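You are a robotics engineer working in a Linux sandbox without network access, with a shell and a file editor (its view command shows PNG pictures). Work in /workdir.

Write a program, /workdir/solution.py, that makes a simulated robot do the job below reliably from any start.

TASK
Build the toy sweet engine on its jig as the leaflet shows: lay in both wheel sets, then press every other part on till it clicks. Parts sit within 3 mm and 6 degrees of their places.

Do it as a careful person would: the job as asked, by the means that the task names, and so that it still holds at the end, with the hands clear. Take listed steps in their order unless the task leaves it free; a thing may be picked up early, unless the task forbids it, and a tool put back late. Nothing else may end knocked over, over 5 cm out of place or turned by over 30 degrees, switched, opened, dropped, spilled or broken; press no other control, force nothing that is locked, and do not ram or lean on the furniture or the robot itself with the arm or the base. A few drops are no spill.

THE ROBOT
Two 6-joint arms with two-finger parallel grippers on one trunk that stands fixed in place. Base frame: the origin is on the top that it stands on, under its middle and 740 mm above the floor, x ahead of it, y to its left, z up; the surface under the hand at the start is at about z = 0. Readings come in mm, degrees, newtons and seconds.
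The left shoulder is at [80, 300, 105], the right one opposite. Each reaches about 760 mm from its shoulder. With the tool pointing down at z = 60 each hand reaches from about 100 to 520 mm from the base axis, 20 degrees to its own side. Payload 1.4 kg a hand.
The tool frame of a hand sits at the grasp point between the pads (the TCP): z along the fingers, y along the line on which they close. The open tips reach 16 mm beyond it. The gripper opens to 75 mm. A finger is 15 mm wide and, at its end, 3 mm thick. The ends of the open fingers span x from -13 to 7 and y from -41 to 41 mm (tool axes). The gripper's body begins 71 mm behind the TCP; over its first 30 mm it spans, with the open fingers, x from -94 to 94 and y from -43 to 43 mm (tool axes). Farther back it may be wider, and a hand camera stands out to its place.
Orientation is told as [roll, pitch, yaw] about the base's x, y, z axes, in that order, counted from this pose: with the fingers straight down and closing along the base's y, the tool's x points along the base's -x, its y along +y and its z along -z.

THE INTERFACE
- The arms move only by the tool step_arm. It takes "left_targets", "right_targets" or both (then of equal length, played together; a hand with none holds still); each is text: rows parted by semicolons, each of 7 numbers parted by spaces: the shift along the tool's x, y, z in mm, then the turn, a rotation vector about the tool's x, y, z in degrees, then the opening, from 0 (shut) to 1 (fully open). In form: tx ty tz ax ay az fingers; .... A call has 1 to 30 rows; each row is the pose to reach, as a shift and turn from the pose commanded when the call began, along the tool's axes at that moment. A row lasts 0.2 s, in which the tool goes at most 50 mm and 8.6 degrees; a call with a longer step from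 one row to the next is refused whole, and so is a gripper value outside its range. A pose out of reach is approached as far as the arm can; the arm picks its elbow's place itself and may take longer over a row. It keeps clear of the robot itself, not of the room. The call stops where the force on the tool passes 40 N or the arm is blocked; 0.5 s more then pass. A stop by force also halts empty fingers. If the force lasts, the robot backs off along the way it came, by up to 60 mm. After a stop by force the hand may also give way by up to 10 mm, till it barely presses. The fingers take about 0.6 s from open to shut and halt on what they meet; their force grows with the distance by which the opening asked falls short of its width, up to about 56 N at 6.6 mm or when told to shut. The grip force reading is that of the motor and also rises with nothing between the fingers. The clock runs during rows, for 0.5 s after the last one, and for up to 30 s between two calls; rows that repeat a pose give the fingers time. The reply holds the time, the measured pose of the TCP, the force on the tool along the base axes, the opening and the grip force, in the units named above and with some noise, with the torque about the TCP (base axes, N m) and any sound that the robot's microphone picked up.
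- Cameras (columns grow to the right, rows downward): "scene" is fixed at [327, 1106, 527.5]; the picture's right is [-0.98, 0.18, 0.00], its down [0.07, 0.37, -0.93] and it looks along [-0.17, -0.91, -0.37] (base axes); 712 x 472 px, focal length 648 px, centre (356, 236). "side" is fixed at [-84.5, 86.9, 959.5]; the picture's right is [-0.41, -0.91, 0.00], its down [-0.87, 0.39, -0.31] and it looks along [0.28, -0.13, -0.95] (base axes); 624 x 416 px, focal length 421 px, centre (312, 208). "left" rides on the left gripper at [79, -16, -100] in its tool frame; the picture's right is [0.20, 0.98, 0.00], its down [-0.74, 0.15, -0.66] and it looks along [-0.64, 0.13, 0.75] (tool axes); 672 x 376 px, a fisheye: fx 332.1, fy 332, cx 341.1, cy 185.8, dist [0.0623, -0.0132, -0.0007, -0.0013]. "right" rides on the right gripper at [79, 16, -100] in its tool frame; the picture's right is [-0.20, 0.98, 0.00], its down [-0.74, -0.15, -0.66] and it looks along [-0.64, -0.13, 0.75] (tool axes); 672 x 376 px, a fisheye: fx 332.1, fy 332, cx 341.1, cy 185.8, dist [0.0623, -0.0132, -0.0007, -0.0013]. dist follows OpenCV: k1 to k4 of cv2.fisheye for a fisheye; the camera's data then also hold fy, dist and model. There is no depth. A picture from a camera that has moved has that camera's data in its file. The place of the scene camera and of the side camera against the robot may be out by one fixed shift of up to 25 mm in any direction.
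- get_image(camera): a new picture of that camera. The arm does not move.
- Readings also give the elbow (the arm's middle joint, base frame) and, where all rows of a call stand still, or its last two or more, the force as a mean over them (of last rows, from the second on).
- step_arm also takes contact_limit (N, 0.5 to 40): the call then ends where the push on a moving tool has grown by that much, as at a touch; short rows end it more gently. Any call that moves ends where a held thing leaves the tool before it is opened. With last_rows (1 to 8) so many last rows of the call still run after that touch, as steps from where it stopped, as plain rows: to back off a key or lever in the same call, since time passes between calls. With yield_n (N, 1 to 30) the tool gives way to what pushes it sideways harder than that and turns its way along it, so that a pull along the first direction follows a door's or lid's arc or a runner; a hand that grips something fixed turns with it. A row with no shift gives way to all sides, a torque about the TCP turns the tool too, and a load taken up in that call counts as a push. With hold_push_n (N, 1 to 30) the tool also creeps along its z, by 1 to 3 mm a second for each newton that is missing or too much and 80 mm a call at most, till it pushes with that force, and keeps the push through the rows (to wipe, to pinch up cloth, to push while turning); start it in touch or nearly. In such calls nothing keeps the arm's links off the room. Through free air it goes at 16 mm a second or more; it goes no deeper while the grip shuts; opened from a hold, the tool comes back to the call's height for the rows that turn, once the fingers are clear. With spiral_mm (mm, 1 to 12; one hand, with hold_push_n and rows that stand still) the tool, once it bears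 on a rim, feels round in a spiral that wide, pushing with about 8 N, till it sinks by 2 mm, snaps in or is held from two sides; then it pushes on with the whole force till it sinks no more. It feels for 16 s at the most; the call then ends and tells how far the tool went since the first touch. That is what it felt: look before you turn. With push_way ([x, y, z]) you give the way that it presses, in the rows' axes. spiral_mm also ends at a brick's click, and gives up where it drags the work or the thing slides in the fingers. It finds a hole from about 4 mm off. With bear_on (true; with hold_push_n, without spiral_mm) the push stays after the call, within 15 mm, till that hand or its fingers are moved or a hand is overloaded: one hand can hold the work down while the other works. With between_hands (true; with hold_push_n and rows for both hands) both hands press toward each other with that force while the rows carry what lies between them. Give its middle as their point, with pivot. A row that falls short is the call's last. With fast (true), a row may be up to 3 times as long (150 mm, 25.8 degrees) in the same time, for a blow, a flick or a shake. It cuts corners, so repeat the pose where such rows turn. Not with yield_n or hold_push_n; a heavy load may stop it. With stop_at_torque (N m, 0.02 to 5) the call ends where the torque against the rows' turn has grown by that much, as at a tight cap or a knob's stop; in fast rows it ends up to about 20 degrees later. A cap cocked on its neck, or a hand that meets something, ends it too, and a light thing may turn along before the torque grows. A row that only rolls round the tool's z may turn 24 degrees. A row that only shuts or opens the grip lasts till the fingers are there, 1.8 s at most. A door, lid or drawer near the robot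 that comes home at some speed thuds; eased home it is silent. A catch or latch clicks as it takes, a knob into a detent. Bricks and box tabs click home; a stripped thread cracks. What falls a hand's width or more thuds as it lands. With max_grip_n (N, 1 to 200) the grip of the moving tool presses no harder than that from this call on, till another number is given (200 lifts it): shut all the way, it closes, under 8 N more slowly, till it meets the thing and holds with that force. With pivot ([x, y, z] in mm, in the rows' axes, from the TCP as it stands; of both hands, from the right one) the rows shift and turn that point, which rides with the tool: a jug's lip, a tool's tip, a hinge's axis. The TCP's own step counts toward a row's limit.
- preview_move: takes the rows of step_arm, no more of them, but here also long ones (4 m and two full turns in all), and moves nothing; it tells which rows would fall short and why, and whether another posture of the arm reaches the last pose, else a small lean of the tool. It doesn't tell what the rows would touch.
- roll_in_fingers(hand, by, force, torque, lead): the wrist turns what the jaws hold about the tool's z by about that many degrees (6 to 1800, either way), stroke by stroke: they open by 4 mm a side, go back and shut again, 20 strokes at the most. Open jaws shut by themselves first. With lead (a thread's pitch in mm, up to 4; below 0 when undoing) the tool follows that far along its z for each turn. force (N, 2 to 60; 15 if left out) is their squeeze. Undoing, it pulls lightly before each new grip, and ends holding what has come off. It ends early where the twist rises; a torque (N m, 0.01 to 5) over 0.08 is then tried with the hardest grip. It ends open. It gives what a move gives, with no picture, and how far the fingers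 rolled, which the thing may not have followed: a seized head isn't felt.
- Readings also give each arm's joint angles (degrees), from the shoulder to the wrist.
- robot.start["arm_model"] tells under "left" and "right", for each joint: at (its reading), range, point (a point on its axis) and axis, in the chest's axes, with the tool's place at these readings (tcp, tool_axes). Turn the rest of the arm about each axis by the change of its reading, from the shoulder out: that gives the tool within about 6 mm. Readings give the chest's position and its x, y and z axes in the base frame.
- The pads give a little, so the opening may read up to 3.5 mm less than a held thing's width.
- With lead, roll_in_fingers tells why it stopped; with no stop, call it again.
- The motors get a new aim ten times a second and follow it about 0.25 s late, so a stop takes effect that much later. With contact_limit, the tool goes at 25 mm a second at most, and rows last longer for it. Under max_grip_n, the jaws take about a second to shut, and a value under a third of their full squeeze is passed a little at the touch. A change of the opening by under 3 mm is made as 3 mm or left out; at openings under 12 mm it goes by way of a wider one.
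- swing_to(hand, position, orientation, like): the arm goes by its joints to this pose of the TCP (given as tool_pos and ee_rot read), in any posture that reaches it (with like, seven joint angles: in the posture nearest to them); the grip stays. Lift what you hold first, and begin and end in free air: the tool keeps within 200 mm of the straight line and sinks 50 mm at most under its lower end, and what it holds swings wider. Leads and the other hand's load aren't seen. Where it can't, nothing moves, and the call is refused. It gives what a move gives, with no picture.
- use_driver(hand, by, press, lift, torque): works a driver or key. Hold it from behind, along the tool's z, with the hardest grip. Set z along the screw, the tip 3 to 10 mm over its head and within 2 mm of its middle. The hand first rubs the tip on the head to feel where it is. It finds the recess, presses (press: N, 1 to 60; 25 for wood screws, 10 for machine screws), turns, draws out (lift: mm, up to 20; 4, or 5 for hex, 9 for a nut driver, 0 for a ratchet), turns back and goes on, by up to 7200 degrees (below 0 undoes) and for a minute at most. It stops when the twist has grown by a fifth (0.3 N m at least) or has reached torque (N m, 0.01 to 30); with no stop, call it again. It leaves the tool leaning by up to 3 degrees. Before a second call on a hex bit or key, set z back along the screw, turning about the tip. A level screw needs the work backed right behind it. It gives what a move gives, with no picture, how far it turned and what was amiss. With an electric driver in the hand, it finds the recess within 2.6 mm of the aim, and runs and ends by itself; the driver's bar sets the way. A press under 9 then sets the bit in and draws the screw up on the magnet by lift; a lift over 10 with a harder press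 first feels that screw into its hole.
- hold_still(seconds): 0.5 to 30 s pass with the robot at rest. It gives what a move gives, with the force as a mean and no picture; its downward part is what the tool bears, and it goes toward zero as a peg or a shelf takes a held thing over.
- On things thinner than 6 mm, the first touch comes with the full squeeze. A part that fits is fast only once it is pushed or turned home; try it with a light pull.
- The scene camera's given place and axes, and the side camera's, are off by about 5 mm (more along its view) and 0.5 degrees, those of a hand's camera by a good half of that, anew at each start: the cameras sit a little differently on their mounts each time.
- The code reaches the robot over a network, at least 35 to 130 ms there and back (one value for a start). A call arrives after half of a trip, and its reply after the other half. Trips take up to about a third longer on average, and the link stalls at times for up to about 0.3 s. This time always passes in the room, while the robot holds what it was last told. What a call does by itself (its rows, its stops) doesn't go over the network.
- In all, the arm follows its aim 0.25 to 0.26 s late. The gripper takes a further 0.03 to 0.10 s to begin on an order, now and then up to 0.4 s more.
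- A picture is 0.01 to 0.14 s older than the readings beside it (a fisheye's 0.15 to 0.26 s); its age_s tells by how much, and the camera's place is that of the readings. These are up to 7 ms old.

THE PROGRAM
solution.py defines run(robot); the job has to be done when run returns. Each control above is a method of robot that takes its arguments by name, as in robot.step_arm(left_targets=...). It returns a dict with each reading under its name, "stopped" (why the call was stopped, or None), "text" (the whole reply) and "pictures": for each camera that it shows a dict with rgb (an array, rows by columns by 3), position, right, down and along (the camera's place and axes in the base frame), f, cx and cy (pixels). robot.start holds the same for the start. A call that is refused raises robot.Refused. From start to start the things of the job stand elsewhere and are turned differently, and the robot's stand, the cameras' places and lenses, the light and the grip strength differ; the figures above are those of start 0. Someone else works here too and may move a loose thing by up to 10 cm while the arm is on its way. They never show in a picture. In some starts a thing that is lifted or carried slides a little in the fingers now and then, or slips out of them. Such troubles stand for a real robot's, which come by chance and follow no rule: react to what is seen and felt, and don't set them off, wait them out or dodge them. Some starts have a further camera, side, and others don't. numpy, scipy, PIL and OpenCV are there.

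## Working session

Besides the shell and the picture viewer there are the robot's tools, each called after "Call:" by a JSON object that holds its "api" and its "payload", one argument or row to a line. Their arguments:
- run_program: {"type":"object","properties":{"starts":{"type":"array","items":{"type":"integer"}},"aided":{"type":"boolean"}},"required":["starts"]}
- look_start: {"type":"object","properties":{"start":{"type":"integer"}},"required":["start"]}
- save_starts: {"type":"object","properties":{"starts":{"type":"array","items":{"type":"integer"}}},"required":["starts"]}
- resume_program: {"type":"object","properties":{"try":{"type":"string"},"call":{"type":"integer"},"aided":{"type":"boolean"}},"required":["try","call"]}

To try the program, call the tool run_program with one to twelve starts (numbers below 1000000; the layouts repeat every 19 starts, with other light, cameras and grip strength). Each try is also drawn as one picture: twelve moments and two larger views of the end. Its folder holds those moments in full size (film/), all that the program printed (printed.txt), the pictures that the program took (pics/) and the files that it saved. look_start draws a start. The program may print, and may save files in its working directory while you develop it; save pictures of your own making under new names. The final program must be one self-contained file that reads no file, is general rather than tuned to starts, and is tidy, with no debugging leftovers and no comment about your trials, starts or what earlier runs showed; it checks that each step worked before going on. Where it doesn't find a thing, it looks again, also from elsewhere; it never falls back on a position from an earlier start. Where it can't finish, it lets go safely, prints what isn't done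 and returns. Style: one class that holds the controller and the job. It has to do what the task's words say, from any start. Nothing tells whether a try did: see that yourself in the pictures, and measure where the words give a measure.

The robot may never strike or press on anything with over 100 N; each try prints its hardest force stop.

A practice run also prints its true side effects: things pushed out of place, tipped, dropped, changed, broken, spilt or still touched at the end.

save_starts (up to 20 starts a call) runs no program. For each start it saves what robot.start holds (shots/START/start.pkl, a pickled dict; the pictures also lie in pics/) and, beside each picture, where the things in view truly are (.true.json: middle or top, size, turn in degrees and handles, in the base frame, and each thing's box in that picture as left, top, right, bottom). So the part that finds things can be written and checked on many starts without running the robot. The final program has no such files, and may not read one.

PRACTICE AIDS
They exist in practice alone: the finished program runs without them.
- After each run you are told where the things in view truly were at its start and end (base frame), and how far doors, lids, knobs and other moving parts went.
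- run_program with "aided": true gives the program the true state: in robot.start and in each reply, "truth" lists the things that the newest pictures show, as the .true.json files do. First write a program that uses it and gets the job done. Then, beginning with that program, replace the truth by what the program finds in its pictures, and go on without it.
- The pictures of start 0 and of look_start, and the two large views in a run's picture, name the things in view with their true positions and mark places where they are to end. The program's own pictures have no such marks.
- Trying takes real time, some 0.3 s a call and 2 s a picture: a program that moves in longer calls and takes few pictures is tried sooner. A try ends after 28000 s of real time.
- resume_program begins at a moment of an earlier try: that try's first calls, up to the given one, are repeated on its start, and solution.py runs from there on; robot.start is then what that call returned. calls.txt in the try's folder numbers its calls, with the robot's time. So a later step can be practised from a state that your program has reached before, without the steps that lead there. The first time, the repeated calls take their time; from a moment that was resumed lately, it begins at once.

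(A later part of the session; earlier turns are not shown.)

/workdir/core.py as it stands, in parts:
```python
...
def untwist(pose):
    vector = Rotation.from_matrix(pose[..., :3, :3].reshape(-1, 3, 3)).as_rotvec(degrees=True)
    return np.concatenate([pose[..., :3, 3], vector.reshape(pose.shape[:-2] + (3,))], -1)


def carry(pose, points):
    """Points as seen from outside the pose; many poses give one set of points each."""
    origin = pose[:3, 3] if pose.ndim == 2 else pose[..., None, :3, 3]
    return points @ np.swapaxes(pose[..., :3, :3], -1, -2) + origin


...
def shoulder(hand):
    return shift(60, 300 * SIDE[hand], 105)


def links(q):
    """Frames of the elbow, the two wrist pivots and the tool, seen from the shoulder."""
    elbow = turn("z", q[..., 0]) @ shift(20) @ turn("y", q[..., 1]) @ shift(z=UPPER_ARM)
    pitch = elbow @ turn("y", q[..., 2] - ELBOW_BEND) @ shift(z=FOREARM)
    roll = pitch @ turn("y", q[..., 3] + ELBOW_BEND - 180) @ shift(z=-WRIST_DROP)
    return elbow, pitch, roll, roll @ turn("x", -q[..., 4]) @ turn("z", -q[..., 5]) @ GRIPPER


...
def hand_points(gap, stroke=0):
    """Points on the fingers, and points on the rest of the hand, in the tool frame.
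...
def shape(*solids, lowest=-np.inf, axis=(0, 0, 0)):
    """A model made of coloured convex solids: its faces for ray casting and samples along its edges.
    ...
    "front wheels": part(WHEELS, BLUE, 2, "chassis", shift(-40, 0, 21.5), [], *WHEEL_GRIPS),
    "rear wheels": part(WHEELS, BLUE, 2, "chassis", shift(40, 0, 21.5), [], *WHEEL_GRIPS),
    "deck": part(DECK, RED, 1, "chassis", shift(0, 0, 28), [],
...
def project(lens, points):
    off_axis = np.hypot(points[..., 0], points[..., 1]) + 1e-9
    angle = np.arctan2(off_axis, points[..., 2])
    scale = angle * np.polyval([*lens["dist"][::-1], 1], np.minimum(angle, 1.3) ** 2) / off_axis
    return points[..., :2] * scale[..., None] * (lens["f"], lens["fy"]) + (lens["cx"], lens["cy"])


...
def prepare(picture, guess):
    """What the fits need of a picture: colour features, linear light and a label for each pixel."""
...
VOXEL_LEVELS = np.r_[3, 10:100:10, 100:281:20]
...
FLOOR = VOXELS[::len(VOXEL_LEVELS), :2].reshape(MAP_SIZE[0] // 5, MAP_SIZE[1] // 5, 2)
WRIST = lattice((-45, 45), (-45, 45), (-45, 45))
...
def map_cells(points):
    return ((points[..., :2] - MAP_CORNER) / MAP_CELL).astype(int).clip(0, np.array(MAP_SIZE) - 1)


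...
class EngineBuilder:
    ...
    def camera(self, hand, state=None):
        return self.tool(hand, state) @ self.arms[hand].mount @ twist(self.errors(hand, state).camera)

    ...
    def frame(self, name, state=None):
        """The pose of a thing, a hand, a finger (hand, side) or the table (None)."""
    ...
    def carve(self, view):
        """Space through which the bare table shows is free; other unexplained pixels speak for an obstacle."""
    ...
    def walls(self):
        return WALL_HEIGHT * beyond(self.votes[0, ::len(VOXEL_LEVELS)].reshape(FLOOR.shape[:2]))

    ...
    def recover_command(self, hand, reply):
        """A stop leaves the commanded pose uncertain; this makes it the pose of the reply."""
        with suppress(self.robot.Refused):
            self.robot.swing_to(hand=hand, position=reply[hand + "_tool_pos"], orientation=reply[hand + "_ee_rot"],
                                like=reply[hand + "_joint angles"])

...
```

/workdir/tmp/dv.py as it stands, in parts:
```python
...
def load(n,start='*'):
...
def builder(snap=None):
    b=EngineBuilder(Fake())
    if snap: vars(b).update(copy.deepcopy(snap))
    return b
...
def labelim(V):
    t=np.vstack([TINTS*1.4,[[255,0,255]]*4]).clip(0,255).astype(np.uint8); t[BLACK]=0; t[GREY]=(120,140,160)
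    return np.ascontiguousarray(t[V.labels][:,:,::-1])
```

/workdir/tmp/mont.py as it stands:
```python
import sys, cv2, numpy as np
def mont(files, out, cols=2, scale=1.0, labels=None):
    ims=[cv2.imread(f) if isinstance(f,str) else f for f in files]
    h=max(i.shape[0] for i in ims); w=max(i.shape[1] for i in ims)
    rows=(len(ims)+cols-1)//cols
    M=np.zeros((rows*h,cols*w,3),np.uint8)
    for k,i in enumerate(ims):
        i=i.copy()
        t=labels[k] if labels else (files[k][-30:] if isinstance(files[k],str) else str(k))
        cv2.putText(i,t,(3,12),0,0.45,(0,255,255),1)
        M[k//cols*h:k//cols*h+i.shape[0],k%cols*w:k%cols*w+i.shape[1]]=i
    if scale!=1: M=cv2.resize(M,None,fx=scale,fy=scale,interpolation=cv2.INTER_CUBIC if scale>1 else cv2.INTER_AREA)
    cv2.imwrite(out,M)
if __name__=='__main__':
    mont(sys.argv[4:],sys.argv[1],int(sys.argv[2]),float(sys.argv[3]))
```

View /workdir/tmp/a.png

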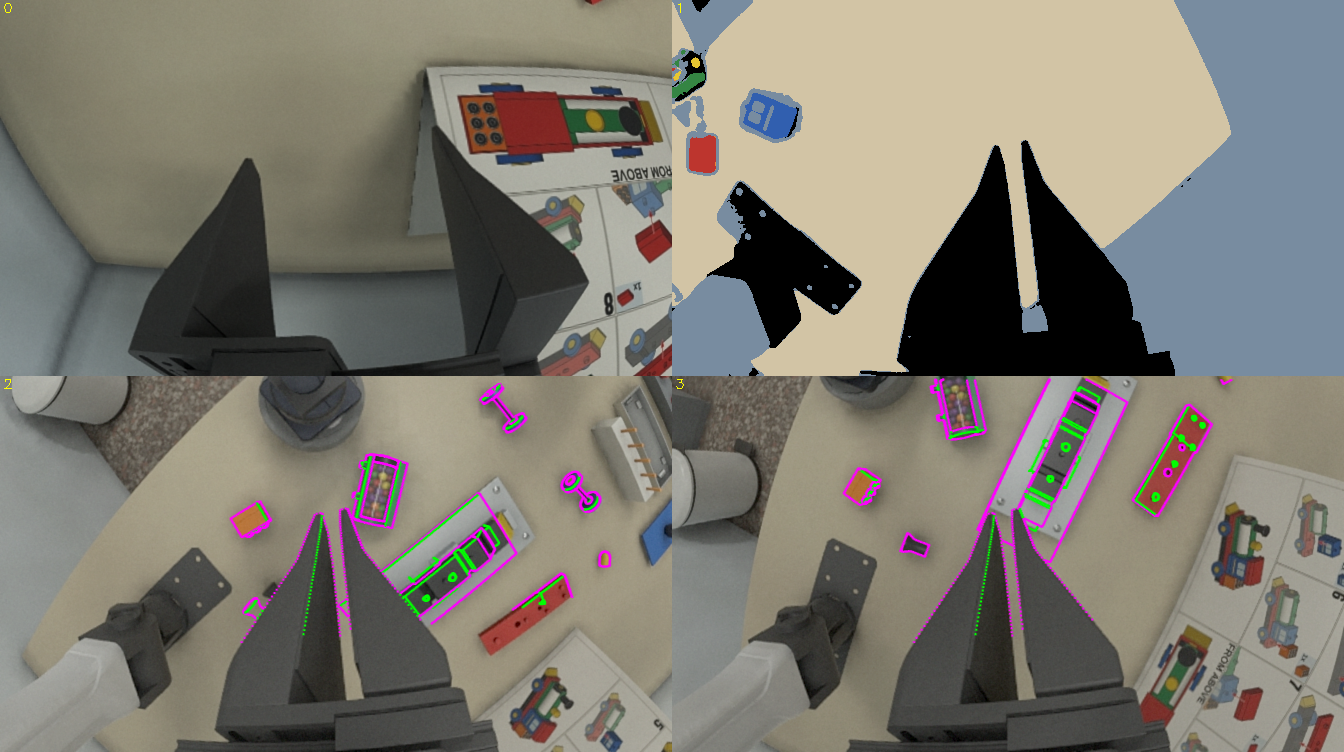

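```bash
cd /workdir && cat > tmp/t.py <<'E'
from dv import *
G=load(17,12); votes=None; ims=[]
for L in G['looks'][2:]:
    if L['n']>38: break
    b=builder(L['after'])
    if votes is not None: b.votes=votes
    V=prepare(L['picture'],L['before']['arms'][L['hand']].table); V.hand=L['hand']; b.carve(V); votes=b.votes
    if L['n']>30:
        seen=votes[0,::len(VOXEL_LEVELS)].reshape(FLOOR.shape[:2]); im=np.zeros(seen.shape+(3,),np.uint8); im[seen]=200; im[b.walls()>0]=(0,0,200)
        im=cv2.resize(im,None,fx=5,fy=5,interpolation=0)
        for az in (-61,):
            _,w,_,t=shoulder('right')@links(np.array([az,-12,97,84,-27,88.]))
            for p in map_cells(carry(w,WRIST)): cv2.circle(im,(int(p[1]),int(p[0])),2,(255,0,0),-1)
            for p in map_cells(carry(t,hand_points(75)[1])): cv2.circle(im,(int(p[1]),int(p[0])),1,(0,160,0),-1)
        ims.append(np.ascontiguousarray(im[::-1,::-1]))
mont(ims[1:],'tmp/a.png',2,1.0)
E
python3 tmp/t.py
```

```text
(no output)
```

View /workdir/tmp/a.png

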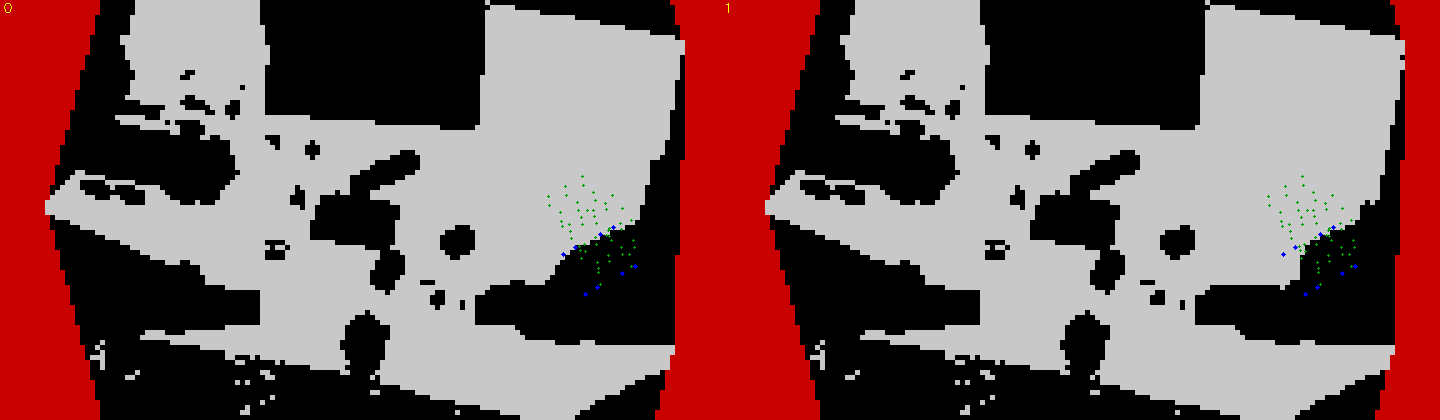

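```bash
cd /workdir && cat > tmp/t.py <<'E'
from dv import *
G=load(17,12); ims=[]
for L in G['looks'][2:]:
    if L['n']>38: break
    b=builder(L['after'])
    V=prepare(L['picture'],L['before']['arms'][L['hand']].table); V.hand=L['hand']; b.carve(V)
    seen=b.votes[0,::len(VOXEL_LEVELS)].reshape(FLOOR.shape[:2]); bad=seen&(FLOOR[...,0]<20)&(FLOOR[...,1]<-520)
    print(L['n'],L['hand'],bad.sum())
    if bad.sum()>5 and len(ims)<2:
        im=labelim(V)
        for p in project(V.lens,carry(inv(b.camera(V.hand)),np.c_[FLOOR[bad],np.zeros(bad.sum())])): cv2.circle(im,tuple(p.astype(int)),1,(255,0,255),-1)
        ims+=[L['picture']['rgb'][:,:,::-1].copy(),im]
mont(ims,'tmp/a.png',2,1.0)
E
python3 tmp/t.py
```

```text
9 left 0
12 left 0
15 left 0
18 left 0
23 right 70
26 right 0
29 right 0
32 right 0
35 right 0
38 right 0
```

View /workdir/tmp/a.png

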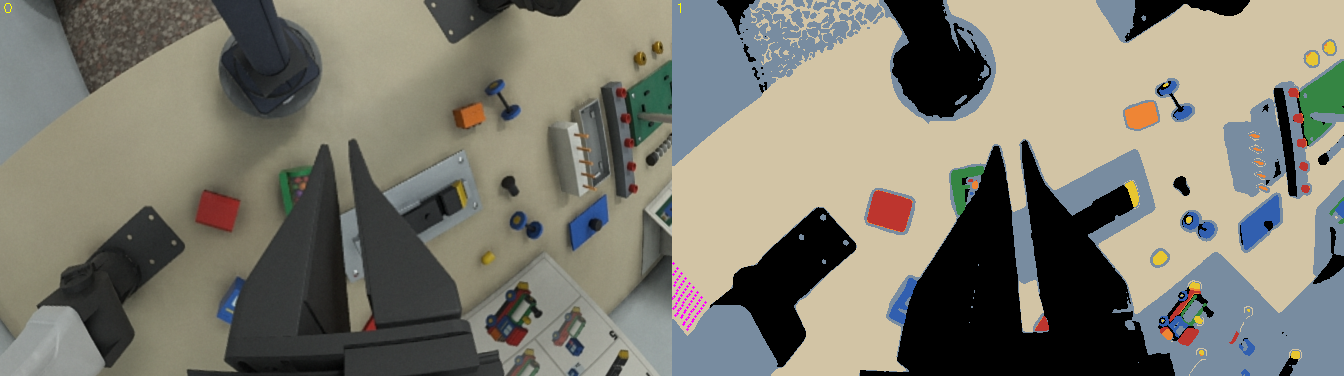

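```bash
cd /workdir && cat > tmp/t.py <<'E'
from dv import *
G=load(17,14)
for n in (139,150):
  L=G['at'][n]
  for w in ('before','after'):
    b=builder(L[w]); print(n,w,untwist(b.frame('rear wheels')),np.sqrt(np.diag(b.covariance)[b.block['rear wheels']]))
  print(L['around'],[(l['n']) for l in G['looks'] if n-12<l['n']<n])
for st,a,z in [(7,74,92),(0,84,103)]:
  G=load(17,st)
  for c in G['calls']:
    if a<c[0]<z: print(st,c[0],c[1][:7],list(c[2])[0][:5],list(c[2].values())[0].count(';')+1,c[3]['text'][:150].replace('\n',' ') if c[1][0]=='p' else [v[:70] for k,v in c[3].items() if 'reach' in k], c[3].get(list(c[2])[0].split('_')[0]+'_joint angles'))
E
python3 tmp/t.py
```

```text
139 before [121.39 185.73  14.09   0.01  -0.01 -86.48] [3.32 3.36 0.29 0.05 0.29 1.07]
139 after [122.16 156.2   14.05   0.     0.    94.33] [3.32 3.36 0.29 0.05 0.29 1.07]
[143.34 187.07  24.1 ] []
150 before [122.16 156.2   14.05   0.     0.    94.33] [3.01 2.87 0.29 0.05 0.27 0.58]
150 after [120.2  183.72  14.11   0.01   0.01  93.31] [3.01 2.87 0.29 0.05 0.27 0.58]
[122.47 152.08  23.21] [139]
7 76 step_ar right 1 [] [-20.2, -25.3, 0.0, 85.1, 84.8, 89.5, -0.2]
7 77 preview left_ 20 every row is in reach None
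7 78 preview left_ 19 every row is in reach None
7 79 preview left_ 19 every row is in reach None
7 80 step_ar left_ 25 [] [41.4, -21.6, 0.0, 128.0, 75.3, 87.0, -15.3]
7 81 step_ar left_ 11 [] [49.0, -27.6, 0.0, 139.3, 70.6, 91.1, -55.8]
7 83 step_ar left_ 5 ["row 3 (row 3: the arm would meet the robot's body; short by 6.0 mm and"] [48.6, -27.7, 0.0, 140.1, 69.0, 90.7, -56.4]
7 84 swing_t hand 1 [] None
7 86 step_ar left_ 3 ["row 1 (row 1: the arm would meet the robot's body; short by 12.0 mm an"] [48.6, -27.8, 0.0, 140.2, 68.9, 90.8, -56.5]
7 87 swing_t hand 1 [] None
7 88 step_ar left_ 9 ["row 2 (row 2: the arm would meet the robot's body; short by 8.0 mm and"] [48.6, -27.5, 0.0, 140.2, 69.0, 91.1, -55.7]
7 89 swing_t hand 1 [] None
7 91 step_ar left_ 4 ["row 1 (row 1: the arm would meet the robot's body; short by 16.0 mm an"] [48.6, -27.5, 0.0, 140.2, 69.0, 91.0, -55.8]
0 85 step_ar left_ 19 [] [-19.6, -25.3, 0.0, 85.1, 85.1, 91.0, 0.0]
0 86 step_ar left_ 1 [] [-19.3, -25.3, 0.0, 85.2, 85.1, 91.1, 0.0]
0 87 preview right 14 every row is in reach None
0 88 preview right 15 every row is in reach None
0 89 step_ar left_ 1 [] [-19.3, -25.3, 0.0, 85.2, 85.1, 91.1, 0.0]
0 90 preview right 14 every row is in reach None
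0 91 step_ar right 25 [] [67.2, 44.2, 0.0, 38.9, 83.7, 106.5, 32.3]
0 92 step_ar right 9 [] [83.7, 63.0, 0.0, 29.7, 72.3, 110.4, 38.8]
0 94 step_ar right 14 ['row 1 (row 1: the arm would meet the other arm; short by 10.0 mm and 1'] [83.7, 62.6, 0.0, 31.5, 70.3, 110.4, 38.8]
0 95 swing_t hand 1 [] None
0 97 step_ar right 4 ['row 1 (row 1: the arm would meet the other arm; short by 25.0 mm and 5'] [83.7, 62.7, 0.0, 31.5, 70.1, 110.4, 38.8]
0 98 step_ar right 4 ['row 1 (row 1: the arm would meet the other arm; short by 28.0 mm and 5'] [83.7, 62.7, 0.0, 31.5, 70.1, 110.4, 38.8]
0 99 step_ar right 4 ['row 1 (row 1: the arm would meet the other arm; short by 29.0 mm and 6'] [83.7, 62.7, 0.0, 31.5, 70.1, 110.4, 38.8]
0 100 step_ar right 4 ['row 1 (row 1: the arm would meet the other arm; short by 31.0 mm and 6'] [83.7, 62.7, 0.0, 31.5, 70.1, 110.4, 38.8]
0 101 step_ar right 4 ['row 1 (row 1: the arm would meet the other arm; short by 32.0 mm and 6'] [83.7, 62.7, 0.0, 31.5, 70.1, 110.4, 38.8]
0 102 step_ar right 4 ['row 1 (row 1: the arm would meet the other arm; short by 34.0 mm and 6'] [83.7, 62.7, 0.0, 31.5, 70.1, 110.4, 38.8]
```

```bash
cd /workdir && wc src/* && cat mk.sh && ls tmp | head -100
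```

```text
  174  1150  7732 src/a_geometry.py
  154  1423 10135 src/b_models.py
  274  2112 16168 src/c_vision.py
   94   624  4785 src/d_space.py
  148   895  8452 src/dev.py
  331  2166 18877 src/e_belief.py
  146  1014  8738 src/f_motion.py
  154  1042  9527 src/g_plan.py
  292  1458 14187 src/h_job.py
 1767 11884 98601 total
#!/bin/sh
cd /workdir; cat src/[a-h]_*.py > core.py; cat core.py src/dev.py $1 > solution.py; python3 -c "import ast;ast.parse(open('solution.py').read())"
D.pkl
a.png
b.png
ba.py
ba2.py
ba_small.pkl
c.png
cams.pkl
crops.py
dry.py
dv.py
e1.py
e2.py
e3.py
e4.py
e5.py
ed.py
ev.pkl
ev.py
exp1.py
fing.py
fitk.py
full.py
hist.py
kin.py
kin2.py
layouts.pkl
layouts.py
m14.pkl
mont.py
ortho.py
p.py
play.pkl
show.py
src_v1
t.py
t1.py
t10.py
t11.py
t12.py
t13.py
t14.py
t2.py
t3.py
t4.py
t5.py
t6.py
t7.py
t8.py
t9.py
```

```bash
cd /workdir && cat src/h_job.py
```

```text
    # ------------------------------------------------------------ handling

    def in_hand(self, move):
        return inv(self.tool(move.hand)) @ self.frame(move.name)

    def above(self, hand, tool, height):
        return raised(self.joints_for(hand, tool), np.array(float(height)))

    def swung(self, hand, tool, low, high):
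        """A pose of the tool, raised by the shoulder alone to about the hand's present height."""
        q, height = self.joints_for(hand, tool), np.clip(self.tool(hand)[2, 3] - tool[2, 3], low, high)
        return tool @ inv(forward(q)) @ forward(q - shoulder_step(q, height))

    def approach(self, hand, tool, height):
        """Travels to a height over a pose of the tool."""
        self.park(OTHER[hand])
        if not self.travel(hand, self.above(hand, tool, height), then=[self.joints_for(hand, tool)]):
            if self.held(hand) and self.arms[hand].gap < 4:
                raise RuntimeError("it has left the fingers")
            self.arms[hand].avoid.append((tool, 20))
            raise RuntimeError("the way there is barred")

    def lower(self, hand, tool, height):
        """Goes straight down, or up, to a height over a pose of the tool."""
        start = self.tool(hand)[2, 3] - tool[2, 3]
        self.glide(hand, [self.above(hand, tool, h) for h in np.linspace(start, height, 4)], 6)

    def lift(self, hand, height):
        q = self.arms[hand].q
        self.glide(hand, [raised(q, np.array(h)) for h in np.linspace(0, height, 4)[1:]], 8)

    def sink(self, hand, depth):
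        """Lowers the tool with the shoulder alone, which leaves the other joints as they are."""
        arm = self.arms[hand]
        aim = arm.q + self.drag(hand, arm.q, np.eye(6)[1]) + shoulder_step(arm.q, depth)
        self.send(hand, list(np.linspace(arm.aim, aim, 7)[1:]))

    def press(self, hand, force, depth):
        """Pushes straight down, harder step by step, till something clicks or the force or the depth is reached."""
        arm, clicks, bottom = self.arms[hand], self.clicks, self.tool(hand)[2, 3] - depth
        for _ in range(24):
            if self.clicks > clicks or arm.force[2] > force or self.tool(hand)[2, 3] < bottom:
                break
            step = np.clip(3.5 * softness(arm.q), 1.5, 7)
            if not self.send(hand, [backward(shift(z=-step * share) @ forward(arm.aim)) for share in (0.5, 1, 1)]):
                break

    def confirm(self, move, planned, search=False):
        """Makes sure that the part to be taken still lies where the plan has it."""
        name = move.name
        view = self.look(move.hand, *([name], planned[:3, 3]) if search else ())
        if name not in self.things or self.things[name].doubts or (search and not self.shows(view, name)):
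            self.lose(name, planned[:3, 3])
            self.arms[move.hand].avoid.append((planned, 1.5))
            raise RuntimeError("it is not where it was")
        turns = symmetries(PARTS[name], self.frame(name))
        apart = untwist(inv(planned) @ self.frame(name) @ turns @ move.hold.pose)
        nearest = norm(apart[:, 3:], axis=1).argmin()
        self.things[name].rest = self.things[name].rest @ turns[nearest]
        if norm(apart[nearest, :3]) > 10 or norm(apart[nearest, 3:]) > 10:
            raise RuntimeError("it lies otherwise than planned")

    def watch(self, move):
        """Looks at the held part, which may have slid in the fingers or out of them."""
        name, arm = move.name, self.arms[move.hand]
        if arm.gap < 4:
            raise RuntimeError("it has left the fingers")
        self.loosen(name, 0.3 * np.array(IN_THE_FINGERS))
        self.look(move.hand)
        if self.things[name].doubts or abs(arm.gap + 1 - move.hold.width) > 4:
            raise RuntimeError("it has shifted in the fingers")

    def take(self, move):
        """Picks a part up from the table."""
        name, hand, hold, arm = move.name, move.hand, move.hold, self.arms[move.hand]

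        def grasp(height=0.0):
            return shift(z=height) @ self.frame(name) @ hold.pose

        planned = grasp()
        depth = carry(self.frame(name), SHAPES[name].corners)[:, 2].max() - carry(planned, hand_points(hold.gap)[0])[:, 2].min()
        arm.opening = hold.gap / 75
        self.approach(hand, planned, depth + 20)
        self.confirm(move, planned, search=True)
        self.lower(hand, grasp(), depth + 4)
        self.confirm(move, planned)
        self.settle(hand, lambda: grasp(depth + 4), (1, 1, 0.2, 0.3, 0.3, 0.3), (hold.gap - hold.width) / 5)
        self.lower(hand, grasp(), 1)
        self.confirm(move, planned)
        self.settle(hand, grasp, (1, 1, 1, 0.3, 0.3, 0.3), 1.2)
        if norm(self.tool(hand)[:3, 3] - grasp()[:3, 3]) > 3.5:
            arm.avoid.append((planned, 3))
            raise RuntimeError("the fingers do not get round it")
        move.origin = Record(**vars(move) | dict(face=self.things[name].face, pose=self.frame(name)))
        self.set_gap(hand, 0, max_grip_n=GRIP)
        self.loosen(name, NUDGED)
        if abs(arm.gap + 1 - hold.width) > 4:
            self.set_gap(hand, hold.gap)
            arm.avoid.append((planned, 3))
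            raise RuntimeError("the fingers missed it")
        self.look(hand, fingers=True)
        self.hand_over(name, hand, IN_THE_FINGERS)
        self.lift(hand, 30)
        self.watch(move)

    def release(self, move, parent, local, spread):
        """Lets go of the part, which now rests on something, and rises clear of it."""
        hand, name = move.hand, move.name
        self.relax(hand)
        self.set_gap(hand, move.hold.gap)
        self.place(name, parent, local, spread, move.face or 0)
        self.lift(hand, carry(self.frame(name), SHAPES[name].corners)[:, 2].max() - self.tool(hand)[2, 3] + 40)

    def put(self, move, careful=True):
        """Sets the held part down on the table."""
        name, hand, kind = move.name, move.hand, PARTS[move.name]

        def target():
            return move.pose @ (inv(self.in_hand(move)) if careful else move.hold.pose)

        self.approach(hand, target(), 25)
        if careful:
            self.watch(move)
            self.look(hand, around=move.pose[:3, 3])
            if not self.fits_in(move, target()):
                raise RuntimeError("there is no room to set it down")
        self.lower(hand, target(), 4)
        self.settle(hand, lambda: self.swung(hand, target(), 2, 6), (0.2, 0.2, 0.5, 1, 1, 0.3), 1.2)
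        self.sink(hand, carry(self.frame(name), kind.shape.corners)[:, 2].min() + 4)
        resting = self.frame(name) @ inv(setting_down(kind, kind.faces[move.face], move.hold).pose)
        resting = shift(*resting[:2, 3]) @ turn("z", untwist(resting)[5]) @ kind.faces[move.face]
        self.release(move, None, resting, NUDGED)
        self.look(hand, [name], resting[:3, 3])

    def fits_in(self, move, tool):
        """Whether the hand and what it holds have room at a pose over the table."""
        space, (fingers, body) = self.free_space(), hand_points(move.hold.gap)
        points = np.vstack([fingers, body, carry(self.in_hand(move), SHAPES[move.name].points[::10])])
        return crowding(space, tool[None], points, FINGER_MARGINS)[0] < 1000 and carry(tool, body)[:, 2].min() > 3

    def seat(self, move):
        """Lays a wheel set into its slots, or presses another part onto its pegs till it clicks."""
        name, hand, kind = move.name, move.hand, PARTS[move.name]
        local = min(kind.seat @ symmetries(kind, np.eye(4)), key=lambda pose: norm((self.frame(kind.base) @ pose - move.pose)[:3, :3]))
        wheels = kind.shape is WHEELS
        entry, clicks = SLOT_DEPTH if wheels else PEG_HEIGHT, self.clicks

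        def target(height, beside=(0, 0)):
            tool = self.frame(kind.base) @ shift(z=height) @ local @ inv(self.in_hand(move))
            return shift(*tool[:2, :2] @ beside) @ tool

        def standing():
            return (inv(self.frame(kind.base) @ local) @ self.frame(name))[2, 3]

        def astray():
            return norm((inv(self.frame(kind.base) @ local) @ self.frame(name))[:2, 3])

        self.approach(hand, target(0), entry + 18)
        for beside in SEARCH:
            self.watch(move)
            self.lower(hand, target(0, beside), entry + 4.5)
            for _ in range(5):
                self.watch(move)
                if not self.settle(hand, lambda: self.swung(hand, target(entry - 0.5, beside), 2.5, 5.5),
                                   (1, 1, 0.5, 0.4, 0.4, 0.4 if kind.order < 3 else 0.05), 0.8 if wheels else 0.42, 2):
                    break
            if astray() > 3.5 + norm(beside):
                break
            self.sink(hand, standing() + (2 if wheels else 0))
            self.press(hand, 2 if wheels else PROBING_FORCE, standing() + 4)
            if not wheels and self.clicks == clicks and standing() < entry - 2 and astray() < 3:
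                self.press(hand, PRESSING_FORCE, standing() + 4)
            self.loosen("chassis", JOSTLED)
            if wheels:
                self.watch(move)
            if standing() < 1.5 if wheels else self.clicks > clicks:
                self.release(move, kind.base, local, IN_THE_SLOTS if wheels else SEATED)
                return
            self.relax(hand)
            self.lift(hand, entry + 8 - standing())
        self.arms[hand].avoid.append((target(0), 6))
        raise RuntimeError("it does not go home")

    def verify(self, hand, name):
        """Makes sure by sight that a part has stayed on its seat."""
        self.things[name].doubts = int(not self.shows(self.look(hand), name))
        if self.things[name].doubts:
            views = self.inspect(hand, self.middle(name), 3, until=lambda view: self.shows(view, name))
            if not any(self.shows(view, name) for view in views):
                self.lose(name, self.middle(name))
                raise RuntimeError("it has not stayed on its seat")
            self.things[name].doubts = 0

    def let_go(self, move):
        """After a mishap: takes a part that is still held back to where it lay, and rises clear."""
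        hand, arm = move.hand, self.arms[move.hand]
        if self.held(hand) and arm.gap < 4:
            self.lose(move.name, self.tool(hand)[:3, 3])
        self.relax(hand)
        if self.tool(hand)[2, 3] < 70 or self.held(hand):
            self.lift(hand, max(25, 80 - self.tool(hand)[2, 3]))
        if self.held(hand):
            self.put(move.origin, careful=False)

    # ------------------------------------------------------------ the job

    def begin(self):
        """Calibrates the cameras against the fingers, surveys the table and calibrates the arms at the jig."""
        for hand in HANDS:
            self.look(hand, fingers=True)
            self.glide(hand, [raised(self.arms[hand].q, np.array(50.0), 90), PARKED[hand]])
        sweeps = self.survey()
        self.map_table(sweeps)
        if "jig" not in self.things:
            self.find("jig")
        for hand in HANDS[::-1]:
            self.inspect(hand, self.middle("chassis"), 3)
        self.map_table(sweeps)

    def find(self, name):
        """Searches for a thing round its last place, then all over the table, at last from close by."""
        def found(_=None):
            return name in self.things

        places = [self.middle(name) * (1, 1, 0)] if found() else []
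        self.things.pop(name, None)
        for place in places:
            self.inspect(HANDS[int(place[1] < 0)], place, 3, [name], 240, found)
        if not found():
            self.survey()
        for place in lattice((120, 260, 400), np.arange(-480, 301, 130), [0]):
            if found():
                return
            self.inspect(HANDS[int(place[1] < 0)], place, 1, [name], 240)
        if not found():
            raise RuntimeError("it is nowhere to be seen")

    def make_room(self, name):
        """For a part that no hold reaches: looks closer, and else plans to move a neighbour away."""
        place = self.middle(name)
        for spot in (place, self.middle(PARTS[name].base)):
            self.inspect(HANDS[int(spot[1] < 0)], spot, 3, [name])
        move = self.choose(name) if name in self.things else None
        neighbours = sorted(set(self.loose()) - {name}, key=lambda other: norm(self.middle(other) - place))[:3]
        for group in [[other] for other in neighbours] + [neighbours]:
            if move is None and name in self.things and self.plan(name, without=group):
                move = next(filter(None, (self.choose(other, aside=True) for other in group)), None)
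        if move is None:
            raise RuntimeError("no hand can get at it")
        return move

    def missing(self):
        """The parts that are not yet on the engine, in the leaflet's order."""
        return [name for name, kind in PARTS.items() if name not in self.things or self.things[name].parent != kind.base]

    def advance(self, name):
        """Takes a part one move nearer to its seat."""
        if name not in self.things or self.things[name].doubts:
            self.find(name)
        move = self.choose(name) or self.make_room(name)
        try:
            self.take(move)
            if move.face is None:
                self.seat(move)
                self.verify(move.hand, name)
            else:
                self.put(move)
        except (RuntimeError, self.robot.Refused):
            self.let_go(move)
            raise

    def assemble(self):
        """Fits the parts in their order, with a limited number of moves for each."""
        moves = dict.fromkeys(PARTS, 0)
        while self.missing() and moves[self.missing()[0]] < 12:
            name = self.missing()[0]
            moves[name] += 1
            try:
                self.advance(name)
            except (RuntimeError, self.robot.Refused) as trouble:
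                print(f"{name}: {trouble}")

    def build(self):
        self.begin()
        self.assemble()
        for hand in HANDS:
            self.park(hand)
        print("Not fitted: " + ", ".join(self.missing()) if self.missing() else "The engine is built.")


def run(robot):
    EngineBuilder(robot).build()
```

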